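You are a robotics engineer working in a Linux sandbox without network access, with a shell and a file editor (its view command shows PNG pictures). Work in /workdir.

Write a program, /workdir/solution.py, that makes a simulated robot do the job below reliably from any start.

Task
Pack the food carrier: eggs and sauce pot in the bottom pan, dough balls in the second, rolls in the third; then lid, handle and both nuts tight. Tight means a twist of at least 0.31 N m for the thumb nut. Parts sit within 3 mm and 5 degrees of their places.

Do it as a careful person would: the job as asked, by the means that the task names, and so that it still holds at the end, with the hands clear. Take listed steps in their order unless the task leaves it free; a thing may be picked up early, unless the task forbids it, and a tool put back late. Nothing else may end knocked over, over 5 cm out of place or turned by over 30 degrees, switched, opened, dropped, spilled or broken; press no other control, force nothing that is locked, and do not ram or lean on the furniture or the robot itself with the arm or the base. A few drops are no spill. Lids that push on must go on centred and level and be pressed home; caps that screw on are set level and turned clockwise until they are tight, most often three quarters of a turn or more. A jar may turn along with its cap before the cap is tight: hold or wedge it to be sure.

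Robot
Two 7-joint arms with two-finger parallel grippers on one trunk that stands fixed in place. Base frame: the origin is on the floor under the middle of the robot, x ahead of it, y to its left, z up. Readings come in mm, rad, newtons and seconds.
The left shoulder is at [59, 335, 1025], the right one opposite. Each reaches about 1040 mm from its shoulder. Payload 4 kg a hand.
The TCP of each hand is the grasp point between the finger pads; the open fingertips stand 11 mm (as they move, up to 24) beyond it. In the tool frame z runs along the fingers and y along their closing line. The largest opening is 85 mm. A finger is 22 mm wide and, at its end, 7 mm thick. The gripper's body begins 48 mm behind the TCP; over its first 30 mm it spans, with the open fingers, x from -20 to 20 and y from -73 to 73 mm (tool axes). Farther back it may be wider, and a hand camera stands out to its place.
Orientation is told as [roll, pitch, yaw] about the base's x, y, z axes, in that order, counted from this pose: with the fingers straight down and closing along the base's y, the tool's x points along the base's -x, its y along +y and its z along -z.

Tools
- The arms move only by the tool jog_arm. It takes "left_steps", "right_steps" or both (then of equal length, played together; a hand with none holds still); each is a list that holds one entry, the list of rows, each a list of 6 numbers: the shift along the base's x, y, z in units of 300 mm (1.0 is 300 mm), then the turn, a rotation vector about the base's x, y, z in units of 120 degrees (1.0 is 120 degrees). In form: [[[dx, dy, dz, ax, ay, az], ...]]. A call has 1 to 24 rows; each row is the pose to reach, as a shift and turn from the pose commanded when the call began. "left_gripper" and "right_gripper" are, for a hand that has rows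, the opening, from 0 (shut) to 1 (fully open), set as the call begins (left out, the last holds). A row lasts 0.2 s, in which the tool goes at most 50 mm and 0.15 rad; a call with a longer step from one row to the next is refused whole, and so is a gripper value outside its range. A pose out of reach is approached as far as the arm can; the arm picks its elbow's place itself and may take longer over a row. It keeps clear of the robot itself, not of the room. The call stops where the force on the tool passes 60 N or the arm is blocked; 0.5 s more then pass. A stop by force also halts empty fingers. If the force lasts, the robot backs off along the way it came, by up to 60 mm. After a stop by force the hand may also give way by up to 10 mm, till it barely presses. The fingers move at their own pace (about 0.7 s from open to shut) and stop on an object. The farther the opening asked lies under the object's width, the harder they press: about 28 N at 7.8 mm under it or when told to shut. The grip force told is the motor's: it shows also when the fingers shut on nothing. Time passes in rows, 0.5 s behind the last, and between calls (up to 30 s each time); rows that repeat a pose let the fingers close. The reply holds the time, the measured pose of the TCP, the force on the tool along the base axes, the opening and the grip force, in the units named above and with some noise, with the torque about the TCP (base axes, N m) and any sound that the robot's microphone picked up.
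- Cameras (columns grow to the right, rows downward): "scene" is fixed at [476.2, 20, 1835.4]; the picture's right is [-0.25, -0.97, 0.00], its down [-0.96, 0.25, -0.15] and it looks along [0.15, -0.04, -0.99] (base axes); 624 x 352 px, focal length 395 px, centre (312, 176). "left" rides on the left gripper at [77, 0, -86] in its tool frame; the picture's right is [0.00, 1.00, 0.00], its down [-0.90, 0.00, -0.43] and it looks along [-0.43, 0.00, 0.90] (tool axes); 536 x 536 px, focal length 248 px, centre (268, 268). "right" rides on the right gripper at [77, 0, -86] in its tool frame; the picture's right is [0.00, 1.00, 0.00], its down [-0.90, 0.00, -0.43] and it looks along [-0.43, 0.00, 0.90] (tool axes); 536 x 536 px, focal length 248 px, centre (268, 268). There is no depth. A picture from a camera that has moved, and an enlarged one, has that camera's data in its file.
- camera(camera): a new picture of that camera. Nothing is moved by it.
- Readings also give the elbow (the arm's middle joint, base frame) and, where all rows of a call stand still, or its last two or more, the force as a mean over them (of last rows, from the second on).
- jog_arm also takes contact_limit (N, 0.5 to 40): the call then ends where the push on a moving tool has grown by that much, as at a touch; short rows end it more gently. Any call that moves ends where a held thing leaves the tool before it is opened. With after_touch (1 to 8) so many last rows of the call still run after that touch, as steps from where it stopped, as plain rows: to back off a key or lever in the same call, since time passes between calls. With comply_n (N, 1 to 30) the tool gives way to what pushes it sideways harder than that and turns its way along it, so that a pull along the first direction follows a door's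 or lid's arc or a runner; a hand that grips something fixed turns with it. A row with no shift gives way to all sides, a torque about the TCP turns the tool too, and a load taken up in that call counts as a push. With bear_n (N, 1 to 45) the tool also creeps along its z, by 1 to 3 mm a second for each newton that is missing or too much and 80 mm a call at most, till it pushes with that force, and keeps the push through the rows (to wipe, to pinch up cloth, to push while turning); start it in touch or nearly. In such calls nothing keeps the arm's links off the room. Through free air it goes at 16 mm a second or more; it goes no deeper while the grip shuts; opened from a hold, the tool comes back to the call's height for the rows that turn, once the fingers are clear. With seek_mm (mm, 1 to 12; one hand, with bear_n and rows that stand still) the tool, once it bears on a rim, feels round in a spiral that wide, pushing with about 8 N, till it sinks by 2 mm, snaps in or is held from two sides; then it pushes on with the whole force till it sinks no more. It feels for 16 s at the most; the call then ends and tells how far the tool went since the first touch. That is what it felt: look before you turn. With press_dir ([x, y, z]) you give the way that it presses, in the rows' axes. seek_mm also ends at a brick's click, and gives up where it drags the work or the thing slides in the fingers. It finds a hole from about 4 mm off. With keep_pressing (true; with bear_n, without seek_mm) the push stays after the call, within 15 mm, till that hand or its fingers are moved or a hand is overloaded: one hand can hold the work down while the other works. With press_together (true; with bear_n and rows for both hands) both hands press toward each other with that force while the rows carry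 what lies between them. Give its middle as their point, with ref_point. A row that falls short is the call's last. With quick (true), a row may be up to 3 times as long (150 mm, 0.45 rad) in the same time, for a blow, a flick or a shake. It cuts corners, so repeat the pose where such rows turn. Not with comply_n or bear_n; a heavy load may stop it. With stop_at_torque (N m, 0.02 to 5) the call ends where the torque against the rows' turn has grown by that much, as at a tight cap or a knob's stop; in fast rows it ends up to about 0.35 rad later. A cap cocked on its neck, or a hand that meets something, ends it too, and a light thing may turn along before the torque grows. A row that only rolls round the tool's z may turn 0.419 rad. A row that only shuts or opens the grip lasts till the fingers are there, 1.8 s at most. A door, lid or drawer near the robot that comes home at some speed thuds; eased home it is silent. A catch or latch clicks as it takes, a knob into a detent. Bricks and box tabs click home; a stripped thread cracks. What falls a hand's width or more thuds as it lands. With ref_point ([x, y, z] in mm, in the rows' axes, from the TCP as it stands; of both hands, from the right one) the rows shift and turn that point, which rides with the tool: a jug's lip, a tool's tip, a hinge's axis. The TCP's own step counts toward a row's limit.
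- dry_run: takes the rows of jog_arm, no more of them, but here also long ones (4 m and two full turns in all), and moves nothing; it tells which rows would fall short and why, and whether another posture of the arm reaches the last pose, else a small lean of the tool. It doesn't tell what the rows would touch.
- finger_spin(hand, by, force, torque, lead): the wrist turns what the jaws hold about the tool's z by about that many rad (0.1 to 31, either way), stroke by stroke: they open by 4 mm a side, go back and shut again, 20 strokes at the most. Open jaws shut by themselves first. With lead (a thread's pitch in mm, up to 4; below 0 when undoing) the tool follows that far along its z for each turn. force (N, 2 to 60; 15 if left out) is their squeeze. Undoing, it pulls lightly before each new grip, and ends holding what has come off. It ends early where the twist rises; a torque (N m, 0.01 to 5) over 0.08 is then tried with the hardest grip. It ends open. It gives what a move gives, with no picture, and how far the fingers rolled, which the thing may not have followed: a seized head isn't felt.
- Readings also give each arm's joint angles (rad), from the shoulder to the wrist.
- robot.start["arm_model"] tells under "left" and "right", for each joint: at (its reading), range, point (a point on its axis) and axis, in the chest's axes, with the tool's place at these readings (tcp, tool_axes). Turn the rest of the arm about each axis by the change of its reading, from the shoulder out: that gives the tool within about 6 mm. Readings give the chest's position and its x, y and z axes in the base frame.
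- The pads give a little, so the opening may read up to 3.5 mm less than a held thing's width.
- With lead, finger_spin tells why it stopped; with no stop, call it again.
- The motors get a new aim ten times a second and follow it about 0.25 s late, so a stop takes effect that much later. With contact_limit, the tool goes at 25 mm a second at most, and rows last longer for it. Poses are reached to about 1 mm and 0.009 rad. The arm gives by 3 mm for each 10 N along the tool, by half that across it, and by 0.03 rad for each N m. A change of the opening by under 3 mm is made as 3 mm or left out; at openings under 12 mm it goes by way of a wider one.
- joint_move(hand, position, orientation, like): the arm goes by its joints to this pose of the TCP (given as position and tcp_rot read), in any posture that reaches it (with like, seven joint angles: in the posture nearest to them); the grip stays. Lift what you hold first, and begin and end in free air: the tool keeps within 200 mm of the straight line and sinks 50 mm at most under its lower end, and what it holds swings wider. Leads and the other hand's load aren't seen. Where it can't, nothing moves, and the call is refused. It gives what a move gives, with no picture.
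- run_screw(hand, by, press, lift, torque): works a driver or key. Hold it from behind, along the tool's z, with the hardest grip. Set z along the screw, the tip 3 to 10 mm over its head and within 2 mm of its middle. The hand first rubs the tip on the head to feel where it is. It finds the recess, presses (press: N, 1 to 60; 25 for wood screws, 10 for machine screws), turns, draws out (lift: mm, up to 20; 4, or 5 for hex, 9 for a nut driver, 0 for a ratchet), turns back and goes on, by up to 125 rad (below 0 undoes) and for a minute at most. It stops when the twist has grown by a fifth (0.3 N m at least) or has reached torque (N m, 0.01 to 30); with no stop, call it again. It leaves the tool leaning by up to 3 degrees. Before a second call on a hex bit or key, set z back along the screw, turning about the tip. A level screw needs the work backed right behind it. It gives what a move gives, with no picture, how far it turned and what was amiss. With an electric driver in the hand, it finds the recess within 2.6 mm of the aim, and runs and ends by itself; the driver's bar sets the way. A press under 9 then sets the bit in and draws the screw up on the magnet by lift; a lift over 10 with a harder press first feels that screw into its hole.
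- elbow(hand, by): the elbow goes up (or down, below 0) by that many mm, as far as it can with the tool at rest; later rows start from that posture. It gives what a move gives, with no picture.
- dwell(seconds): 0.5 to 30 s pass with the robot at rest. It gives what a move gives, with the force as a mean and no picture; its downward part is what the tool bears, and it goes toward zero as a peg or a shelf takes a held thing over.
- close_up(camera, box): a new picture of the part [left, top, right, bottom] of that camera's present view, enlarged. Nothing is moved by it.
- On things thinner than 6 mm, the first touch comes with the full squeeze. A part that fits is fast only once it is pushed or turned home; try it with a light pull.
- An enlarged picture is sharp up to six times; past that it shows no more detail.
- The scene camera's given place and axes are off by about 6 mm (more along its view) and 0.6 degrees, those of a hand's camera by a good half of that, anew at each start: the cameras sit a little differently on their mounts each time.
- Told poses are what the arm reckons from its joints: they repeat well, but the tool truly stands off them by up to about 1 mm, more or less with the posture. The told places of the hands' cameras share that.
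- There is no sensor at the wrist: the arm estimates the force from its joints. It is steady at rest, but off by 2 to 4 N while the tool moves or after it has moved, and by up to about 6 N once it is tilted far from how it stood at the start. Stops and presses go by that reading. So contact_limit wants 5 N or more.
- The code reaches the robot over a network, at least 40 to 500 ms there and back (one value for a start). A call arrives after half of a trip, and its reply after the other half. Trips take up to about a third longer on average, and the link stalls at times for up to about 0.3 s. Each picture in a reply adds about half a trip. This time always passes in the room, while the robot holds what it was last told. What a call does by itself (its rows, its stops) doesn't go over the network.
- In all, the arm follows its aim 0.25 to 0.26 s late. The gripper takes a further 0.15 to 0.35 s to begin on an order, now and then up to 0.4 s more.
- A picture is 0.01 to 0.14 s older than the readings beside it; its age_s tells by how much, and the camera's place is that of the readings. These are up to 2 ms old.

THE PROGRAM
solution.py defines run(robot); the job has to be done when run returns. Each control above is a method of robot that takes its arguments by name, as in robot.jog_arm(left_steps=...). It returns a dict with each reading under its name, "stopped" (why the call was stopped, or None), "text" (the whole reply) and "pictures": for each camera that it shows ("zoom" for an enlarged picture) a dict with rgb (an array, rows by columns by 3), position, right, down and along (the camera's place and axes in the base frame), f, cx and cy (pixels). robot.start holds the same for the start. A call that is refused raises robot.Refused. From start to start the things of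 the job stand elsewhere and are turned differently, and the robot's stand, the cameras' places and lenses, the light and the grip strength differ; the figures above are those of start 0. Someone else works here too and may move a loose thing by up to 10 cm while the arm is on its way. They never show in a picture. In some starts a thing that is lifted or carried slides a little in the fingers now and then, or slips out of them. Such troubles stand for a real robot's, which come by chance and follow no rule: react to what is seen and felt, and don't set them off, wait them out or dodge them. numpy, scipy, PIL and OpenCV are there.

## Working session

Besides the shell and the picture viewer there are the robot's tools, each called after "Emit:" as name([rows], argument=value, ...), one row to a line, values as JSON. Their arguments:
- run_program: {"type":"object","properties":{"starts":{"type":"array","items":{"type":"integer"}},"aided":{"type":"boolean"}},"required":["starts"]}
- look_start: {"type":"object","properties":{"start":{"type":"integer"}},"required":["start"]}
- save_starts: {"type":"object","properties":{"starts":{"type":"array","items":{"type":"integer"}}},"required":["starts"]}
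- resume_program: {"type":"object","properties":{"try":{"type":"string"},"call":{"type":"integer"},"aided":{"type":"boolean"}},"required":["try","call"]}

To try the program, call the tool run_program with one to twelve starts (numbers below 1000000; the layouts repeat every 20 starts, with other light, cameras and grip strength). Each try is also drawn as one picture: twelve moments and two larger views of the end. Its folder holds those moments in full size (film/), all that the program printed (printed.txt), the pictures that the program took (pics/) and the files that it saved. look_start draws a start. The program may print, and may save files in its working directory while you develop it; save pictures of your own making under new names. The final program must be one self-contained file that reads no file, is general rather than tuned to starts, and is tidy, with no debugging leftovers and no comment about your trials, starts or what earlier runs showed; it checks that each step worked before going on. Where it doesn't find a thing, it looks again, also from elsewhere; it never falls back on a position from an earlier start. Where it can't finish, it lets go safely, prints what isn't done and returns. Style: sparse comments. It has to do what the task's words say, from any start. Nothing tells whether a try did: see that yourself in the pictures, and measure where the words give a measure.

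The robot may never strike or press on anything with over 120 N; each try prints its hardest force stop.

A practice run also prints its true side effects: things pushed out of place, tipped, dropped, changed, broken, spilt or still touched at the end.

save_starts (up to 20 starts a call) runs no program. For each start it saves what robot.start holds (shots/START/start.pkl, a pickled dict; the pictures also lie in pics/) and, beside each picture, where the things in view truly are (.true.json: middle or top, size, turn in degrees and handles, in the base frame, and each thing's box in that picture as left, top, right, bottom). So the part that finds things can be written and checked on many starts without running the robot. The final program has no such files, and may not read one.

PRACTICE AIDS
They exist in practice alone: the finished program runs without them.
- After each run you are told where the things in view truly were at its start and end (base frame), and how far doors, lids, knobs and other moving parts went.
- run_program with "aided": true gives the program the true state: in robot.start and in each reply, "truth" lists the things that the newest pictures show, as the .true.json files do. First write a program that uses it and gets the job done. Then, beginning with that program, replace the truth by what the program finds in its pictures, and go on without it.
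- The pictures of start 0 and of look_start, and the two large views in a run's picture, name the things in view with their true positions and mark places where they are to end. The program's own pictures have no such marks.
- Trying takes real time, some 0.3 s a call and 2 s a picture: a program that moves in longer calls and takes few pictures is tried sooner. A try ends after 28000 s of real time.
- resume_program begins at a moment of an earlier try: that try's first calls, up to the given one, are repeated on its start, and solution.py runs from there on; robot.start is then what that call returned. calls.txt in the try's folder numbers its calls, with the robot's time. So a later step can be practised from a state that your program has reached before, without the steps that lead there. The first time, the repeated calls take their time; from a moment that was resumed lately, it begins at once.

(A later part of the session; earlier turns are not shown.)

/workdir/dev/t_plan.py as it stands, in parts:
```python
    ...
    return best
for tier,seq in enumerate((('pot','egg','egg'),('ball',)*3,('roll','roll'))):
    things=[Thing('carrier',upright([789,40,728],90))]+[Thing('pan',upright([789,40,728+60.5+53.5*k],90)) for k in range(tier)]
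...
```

```bash
cd /workdir; cat dev/base2.py; cat shots/0/pics/*left*.true.json | head -c 3500; ls shots/0 shots/0/pics; python3 -c "
import pickle
s=pickle.load(open('shots/0/start.pkl','rb'))
print(s.keys()); print(s['arm_model']['left'])"
```

```text
import numpy as np, cv2, pickle
from scipy.spatial.transform import Rotation as Rot
np.set_printoptions(suppress=True, linewidth=200, precision=2)
DOWN = np.diag([-1.0, 1.0, -1.0])
UP = np.array([0, 0, 1.0])
def frame(a):
    return Rot.from_euler('xyz', a, degrees=True).as_matrix() @ DOWN
def way(deg):
    return np.array([np.cos(np.radians(deg)), np.sin(np.radians(deg)), 0])
def tip(gap):
    return np.sqrt(57.5**2 - (gap / 2 - 5.7)**2) - 32.8

class Hand:
    def __init__(self, robot, side):
        self.robot, self.side = robot, side
        self.take(robot.start)
    def take(self, r):
        s = self.side; self.r = r
        self.pos = np.array(r[s + '_position'], float)
        self.ang = np.degrees(r[s + '_tcp_rot']); self.ang[2] %= 360
        self.rot = frame(self.ang)
        self.force = np.array(r[s + '_ft_force'], float)
        self.gap = r[s + '_finger_gap']; self.gf = r[s + '_grip_force']
        if 'out of reach' in r['text']: print([l for l in r['text'].split('\n') if 'reach' in l])
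        if r['stopped']: print('   STOP', r['stopped'])
        return r
    def jog(self, rows, gap=None, **kw):
        a = {self.side + '_steps': [[[float(x) for x in np.r_[np.array(r[:3]) / 300, np.array(r[3:]) / np.radians(120)]] for r in rows]]}
        if gap is not None: a[self.side + '_gripper'] = float(np.clip(gap / 85, 0, 1))
        return self.take(self.robot.jog_arm(**a, **kw))
    def go(self, p=None, a=None, gap=None, step=45.0, **kw):
        p = self.pos if p is None else np.array(p, float); a = self.ang if a is None else np.array(a, float)
        while True:
            n = int(max(1, np.ceil(np.linalg.norm(p - self.pos) / step), np.ceil(np.linalg.norm(a - self.ang) / 7.5)))
            rows = [np.r_[(p - self.pos) * t, Rot.from_matrix(frame(self.ang + (a - self.ang) * t) @ self.rot.T).as_rotvec()] for t in np.arange(1, min(n, 24) + 1) / n]
            r = self.jog(rows, gap, **kw)
            if r['stopped'] or n <= 24: return r
    def fine(self, p, a):
        for _ in range(3):
            self.go(p, a)
            if np.linalg.norm(self.pos - p) < .25 and np.abs(self.ang - a).max() < .15: break
    def shift(self, d, step=45, **kw):
        n = int(max(1, np.ceil(np.linalg.norm(d) / step)))
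        return self.jog([np.r_[np.array(d) * (i + 1) / n, 0, 0, 0] for i in range(n)], **kw)
    def grip(self, gap, n=1):
        return self.jog([np.zeros(6)] * n, gap)
    def st(self, tag=''):
        r = self.r; s = self.side
        print(tag, r['time_s'], 'p', self.pos, 'a', self.ang, 'F', self.force, 'M', r[s+'_moment'], 'gap', self.gap, 'gf', self.gf, 'q', r[s+'_joint angles'], [l for l in r['text'].split('\n') if 'sound' in l or 'heard' in l], flush=True)
    def shot(self, tag, X=None, k=1):
        if X is None:
            r = self.robot.camera(camera=self.side); pic = r['pictures'][self.side]
        else:
            v = self.rot.T @ (np.array(X, float) - self.pos) - [77, 0, -86]
            z = v @ [-0.4305, 0, 0.9026]; h = 268 / k
            u, w = np.clip([268 + 248.2 * v[1] / z, 268 + 248.2 * (v @ [-0.9026, 0, -0.4305]) / z], h, 536 - h)
            r = self.robot.close_up(camera=self.side, box=[float(u - h), float(w - h), float(u + h), float(w + h)]); pic = r['pictures']['zoom']
        LOG.append(dict(tag=tag, side=self.side, pic=pic, pos=self.pos, ang=self.ang, gap=self.gap, truth=r.get('truth')))
        pickle.dump(LOG, open('log.pkl', 'wb'))
        return r
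LOG = []
def truth(r, name):
    T = r['truth'] if isinstance(r['truth'], list) else r['truth']['things']
    return [(t['centre'], t['yaw'], t['tilt'], t['foot_top_z']) for t in T if name in t['name']]
def home(robot):
    L, R = Hand(robot, 'left'), Hand(robot, 'right')
    for h, y in ((L, 1), (R, -1)):
        h.take(robot.joint_move(hand=h.side, position=[560, 300 * y, 1000], orientation=[0, float(np.radians(5)), float(np.pi)], like=[-0.2, 0.8, -0.6, 1.3, 0.5, 1.2, -0.4])); h.st('home')
    return L, R
{"time_s": 0.0, "things": [{"name": "stacking pan", "centre": [629.0, 305.0, 757.0], "size": [193.0, 140.0, 58.0], "yaw": -90.0, "tilt": 0, "foot_top_z": [728.0, 786.0], "box": [285, 230, 402, 319]}, {"name": "stacking pan", "centre": [799.0, 305.0, 757.0], "size": [193.0, 140.0, 58.0], "yaw": -90.0, "tilt": 0, "foot_top_z": [728.0, 786.0], "box": [282, 315, 363, 387]}, {"name": "boiled egg", "centre": [594.0, -113.0, 748.0], "size": [55.0, 42.0, 42.0], "yaw": -88.0, "tilt": 8, "foot_top_z": [724.0, 773.0], "box": [76, 239, 111, 264]}, {"name": "boiled egg", "centre": [594.0, -198.0, 748.0], "size": [55.0, 42.0, 42.0], "yaw": -88.0, "tilt": 8, "foot_top_z": [724.0, 773.0], "box": [24, 239, 62, 264]}, {"name": "sauce pot", "centre": [594.0, -280.0, 747.0], "size": [42.0, 42.0, 39.0], "yaw": -90.0, "tilt": 0, "foot_top_z": [728.0, 767.0], "box": [0, 237, 15, 262]}, {"name": "dough ball", "centre": [678.0, -107.0, 745.0], "size": [44.0, 43.0, 40.0], "yaw": -84.0, "tilt": 18, "foot_top_z": [717.0, 773.0], "box": [98, 281, 125, 305]}, {"name": "dough ball", "centre": [678.0, -182.0, 745.0], "size": [44.0, 43.0, 40.0], "yaw": -84.0, "tilt": 18, "foot_top_z": [717.0, 773.0], "box": [56, 281, 85, 305]}, {"name": "dough ball", "centre": [678.0, -257.0, 745.0], "size": [44.0, 43.0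, 40.0], "yaw": -84.0, "tilt": 18, "foot_top_z": [717.0, 773.0], "box": [14, 281, 45, 305]}, {"name": "knotted roll", "centre": [674.0, -345.0, 748.0], "size": [71.0, 54.0, 40.0], "yaw": -90.0, "tilt": 0, "foot_top_z": [728.0, 768.0], "box": [0, 285, 5, 301]}, {"name": "knotted roll", "centre": [764.0, -345.0, 748.0], "size": [71.0, 54.0, 40.0], "yaw": -90.0, "tilt": 0, "foot_top_z": [728.0, 768.0], "box": [0, 317, 25, 345]}, {"name": "carrier lid", "centre": [804.0, -175.0, 742.0], "size": [142.0, 142.0, 28.0], "yaw": -90.0, "tilt": 0, "foot_top_z": [728.0, 756.0], "handles": [[804.0, -175.0, 752.0]], "box": [61, 314, 128, 366]}, {"name": "carrier handle", "centre": [744.0, 450.0, 763.0], "size": [194.0, 34.0, 69.0], "yaw": 0.0, "tilt": 0, "foot_top_z": [728.0, 797.0], "handles": [[744.0, 450.0, 788.0]], "box": [399, 282, 430, 357]}, {"name": "thumb nut", "centre": [614.0, 140.0, 736.0], "size": [30.0, 30.0, 16.0], "yaw": -90.0, "tilt": 0, "foot_top_z": [728.0, 744.0], "box": [236, 252, 254, 270]}, {"name": "thumb nut", "centre": [614.0, 75.0, 736.0], "size": [30.0, 30.0, 16.0], "yaw": -90.0, "tilt": 0, "foot_top_z": [728.0, 744.0], "box": [199, 252, 217, 270]}, {"name": "carrier parts board", "centre": [714.0, 40.0, 725.0], "size": [920.0, 340.0, 11.0], "yaw": -90.0, "tilt": 0, "foot_top_z": [720.0, 731.0], "box": [0, 217, 461, 369]}, {"name": "bottom pan", "centre": [789.0, 40.0, 839.0], "size": [196.0, 144.0, 221.0], "yaw": -90.0, "tilt": 0, "foot_top_z": [728.0, 949.0], "box": [91, 307, 248, 454]}]}shots/0:
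pics
start.pkl

shots/0/pics:
000_left.json
000_left.png
000_left.true.json
000_right.json
000_right.png
000_right.true.json
000_scene.json
000_scene.png
000_scene.true.json
dict_keys(['stopped', 'text', 'time_s', 'left_position', 'left_tcp_rot', 'left_ft_force', 'left_moment', 'left_finger_gap', 'left_grip_force', 'left_joint angles', 'left_elbow', 'right_position', 'right_tcp_rot', 'right_ft_force', 'right_moment', 'right_finger_gap', 'right_grip_force', 'right_joint angles', 'right_elbow', 'chest position', 'chest axes', 'pictures', 'arm_model'])
{'at': [-0.26267, 0.63233, -1.09135, 1.31964, 0.55397, 1.50604, 2.36475], 'range': [[-3.05433, 3.05433], [-2.19911, 2.19911], [-3.05433, 3.05433], [0.03491, 2.53073], [-3.05433, 3.05433], [-2.04204, 2.04204], [-3.05433, 3.05433]], 'point': [[60.0, 330.0, -128.4], [58.6, 335.2, 0.0], [177.0, 373.6, 169.7], [293.5, 401.9, 342.7], [438.4, 252.3, 332.8], [513.8, 178.2, 326.1], [514.0, 178.1, 158.6]], 'axis': [[0.0, 0.0, -1.0], [-0.2596, 0.9657, 0.0], [0.5708, 0.1534, 0.8066], [0.5714, 0.6313, -0.5244], [0.713, -0.6982, -0.0636], [0.6997, 0.7144, 0.0008], [0.0013, -0.0002, -1.0]], 'slides': [False, False, False, False, False, False, False], 'tcp': [514.1, 178.0, 16.6], 'tool_axes': [[-1.0, -0.002, -0.0013], [-0.002, 1.0, -0.0002], [0.0013, -0.0002, -1.0]]}
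```

View /workdir/start0/pics/000_scene.png

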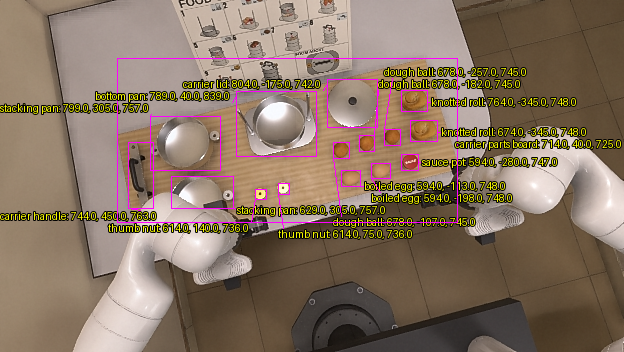

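```bash
cd /workdir; sed -i "s/(('pot','egg','egg')/(('egg','egg','pot')/" dev/t_plan.py; python3 dev/t_plan.py; ls runs/016_start0/pics | head; head -20 runs/016_start0/calls.txt; tail -30 runs/016_start0/printed.txt | cut -c1-250
```

```text
290
egg [ 5.6  3.3 12. ] (array([-27.,  -9.]), 197, 18, 197) 3.9
egg [5.7 5.4 3.6] (array([12., 33.]), 237, 30, 237) 1.4
pot [4.  1.2 7.8] (array([ 27., -21.]), 167, 30, 167) 0.7
ball [ 6.2  3.6 12.5] (array([-30., -15.]), 207, 18, 207) 4.0
ball [ 5.9  4.1 12.9] (array([ 3., 33.]), 237, 30, 237) 1.5
ball [5.3 2.6 9.8] (array([ 33., -15.]), 177, 30, 177) 0.9
roll [ 4.7  3.1 21.9] (array([-18.,  -6.]), 197, 22, 287) 2.0
roll [6.5 4.8 9.1] (array([21., 24.]), 227, 30, 317) 1.0
000_left.json
000_left.png
000_right.json
000_right.png
000_scene.json
000_scene.png
011_left.json
011_left.png
014_scene.json
014_scene.png
1 8.8 s joint_move
2 17.9 s joint_move
3 21.5 s jog_arm
4 23.3 s jog_arm
5 25.7 s jog_arm
6 27.0 s jog_arm
7 28.2 s jog_arm
8 28.7 s camera
9 30.2 s jog_arm
10 30.7 s camera
11 32.2 s jog_arm
12 34.7 s jog_arm
13 36.1 s jog_arm
14 37.2 s jog_arm
15 37.7 s camera
16 39.3 s jog_arm
17 39.8 s camera
18 41.6 s jog_arm
19 44.0 s jog_arm
20 45.3 s jog_arm
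15 [519.2 304.4 786.6] 75.1 [([640.0, 304.0, 757.0], -89.0, 0, [728.0, 786.0]), ([640.0, 304.0, 757.0], -89.0, 0, [728.0, 786.0])] thick 13.249999999999957
24 [528.9 305.4 776.6] 75.1 [([650.0, 305.0, 757.0], -89.0, 0, [728.0, 786.0]), ([650.0, 305.0, 757.0], -89.0, 0, [728.0, 786.0])] thick 13.550000000000026
30 [539.7 305.1 771.3] 75.1 [([660.0, 305.0, 757.0], -89.0, 0, [728.0, 786.0]), ([660.0, 305.0, 757.0], -89.0, 0, [728.0, 786.0])] thick 12.749999999999957
36 [549.4 305.1 765.6] 75.1 [([671.0, 305.0, 757.0], -88.0, 0, [728.0, 786.0]), ([671.0, 305.0, 757.0], -88.0, 0, [728.0, 786.0])] thick 14.050000000000026
42 [561.6 305.4 760.6] 75.1 [([686.0, 305.0, 757.0], -88.0, 0, [728.0, 786.0]), ([686.0, 305.0, 757.0], -88.0, 0, [728.0, 786.0])] thick 16.84999999999998
48 [574.8 305.  753.3] 75.1 [([712.0, 306.0, 757.0], -87.0, 0, [728.0, 786.0]), ([712.0, 306.0, 757.0], -87.0, 0, [728.0, 786.0])] thick 29.65000000000005
54 [601.4 305.5 747.4] 75.1 [([739.0, 309.0, 757.0], -85.0, 0, [728.0, 786.0]), ([739.0, 309.0, 757.0], -85.0, 0, [728.0, 786.0])] thick 30.050000000000026
[([674.0, -345.0, 748.0], -90.0, 0, [728.0, 768.0]), ([764.0, -345.0, 748.0], -90.0, 0, [728.0, 768.0])]
[([674.0, -345.0, 748.0], -90.0, 0, [728.0, 768.0]), ([764.0, -345.0, 748.0], -90.0, 0, [728.0, 768.0])]
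down 98.1 p [ 672.5 -344.6  758.1] a [ -0.11  24.69 180.02] F [-0.4 -1.2 -1.6] M [0.34, -0.1, -0.05] gap 85.2 gf 0.0 q [-0.173, 0.862, -0.22, 1.723, 0.803, 0.192, -0.698] []
ask 75 100.5 p [ 672.5 -344.6  758.1] a [ -0.11  24.69 180.02] F [-0.2 -1.1 -1.6] M [0.32, -0.07, -0.07] gap 75.1 gf 0.1 q [-0.173, 0.862, -0.218, 1.724, 0.803, 0.19, -0.698] []
ask 72 102.2 p [ 672.5 -344.6  758.1] a [ -0.11  24.69 180.02] F [-0.2 -1.1 -1.8] M [0.32, -0.1, -0.06] gap 72.0 gf 0.0 q [-0.173, 0.862, -0.218, 1.724, 0.803, 0.19, -0.698] []
ask 69 103.8 p [ 673.1 -344.8  760.5] a [ -0.11  24.92 180.02] F [-1.4 -0.9  2.8] M [0.15, -0.13, -0.04] gap 61.7 gf 5.9 q [-0.173, 0.857, -0.218, 1.724, 0.803, 0.188, -0.698] []
   STOP stopped in row 1 (right hand): the held thing left the tool; the commanded pose is now the measured one
lifted 104.9 p [ 672.4 -344.   765.4] a [  0.    24.81 179.98] F [-0.1 -1.  -1.6] M [0.12, -0.07, 0.0] gap 69.1 gf 0.2 q [-0.182, 0.848, -0.234, 1.724, 0.798, 0.206, -0.689] []
[([675.0, -345.0, 756.0], -90.0, 0, [735.0, 776.0]), ([764.0, -345.0, 748.0], -90.0, 0, [728.0, 768.0])]
[([677.0, -344.0, 748.0], -90.0, 0, [728.0, 768.0]), ([764.0, -345.0, 748.0], -90.0, 0, [728.0, 768.0])]
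[([677.0, -344.0, 748.0], -90.0, 0, [728.0, 768.0]), ([764.0, -345.0, 748.0], -90.0, 0, [728.0, 768.0])]
[([677.0, -344.0, 748.0], -90.0, 0, [728.0, 768.0]), ([764.0, -345.0, 748.0], -90.0, 0, [728.0, 768.0])]
down 122.8 p [ 761.4 -344.3  757.6] a [  0.52  25.21 180.09] F [-1.  -1.  -1.4] M [0.22, -0.35, -0.04] gap 85.2 gf 0.0 q [-0.218, 1.018, -0.368, 1.374, 0.737, 0.426, -0.536] []
ask 75 125.1 p [ 761.5 -344.7  758. ] a [  0.52  25.21 180.09] F [-1.1 -1.  -1.4] M [0.22, -0.35, -0.06] gap 75.1 gf 0.1 q [-0.218, 1.016, -0.368, 1.374, 0.737, 0.426, -0.536] []
ask 72 126.7 p [ 761.5 -344.8  758. ] a [  0.52  25.21 180.09] F [-0.9 -1.1 -1.4] M [0.22, -0.33, -0.06] gap 72.5 gf 0.0 q [-0.218, 1.016, -0.368, 1.374, 0.737, 0.426, -0.536] []
ask 69 128.6 p [ 761.6 -345.5  758.7] a [  0.    25.38 180.44] F [-0.6 -0.9 -1.1] M [0.08, -0.35, -0.02] gap 67.7 gf 1.3 q [-0.232, 1.018, -0.38, 1.377, 0.735, 0.421, -0.522] []
   STOP stopped in row 1 (right hand): the held thing left the tool; the commanded pose is now the measured one
ask 66 131.2 p [ 761.3 -344.8  757.4] a [ -0.23  24.92 180.32] F [-0.2 -1.  -1.7] M [0.15, -0.13, -0.04] gap 66.0 gf 0.5 q [-0.236, 1.023, -0.391, 1.368, 0.73, 0.433, -0.511] []
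ask 63 133.5 p [ 761.1 -344.8  757.2] a [ -0.11  25.1  180.32] F [ 0.6 -1.   1. ] M [0.12, -0.14, -0.04] gap 63.1 gf 2.9 q [-0.234, 1.021, -0.386, 1.372, 0.731, 0.426, -0.517] []
ask 60 135.3 p [ 760.4 -344.8  756.9] a [ -0.11  25.1  180.32] F [-0.6 -0.9  1.8] M [0.12, -0.12, -0.04] gap 60.7 gf 4.4 q [-0.234, 1.021, -0.384, 1.375, 0.731, 0.424, -0.517] []
lifted 137.1 p [ 760.1 -344.5  796.1] a [ -0.11  25.1  180.32] F [-0.3 -0.1 -2.2] M [0.0, -0.13, -0.1] gap 60.7 gf 2.9 q [-0.257, 0.963, -0.431, 1.365, 0.695, 0.501, -0.475] []
[([677.0, -344.0, 748.0], -90.0, 0, [728.0, 768.0]), ([765.0, -345.0, 787.0], -89.0, 0, [767.0, 807.0])]
[([677.0, -344.0, 748.0], -90.0, 0, [728.0, 768.0]), ([766.0, -345.0, 748.0], -89.0, 0, [728.0, 768.0])]
```

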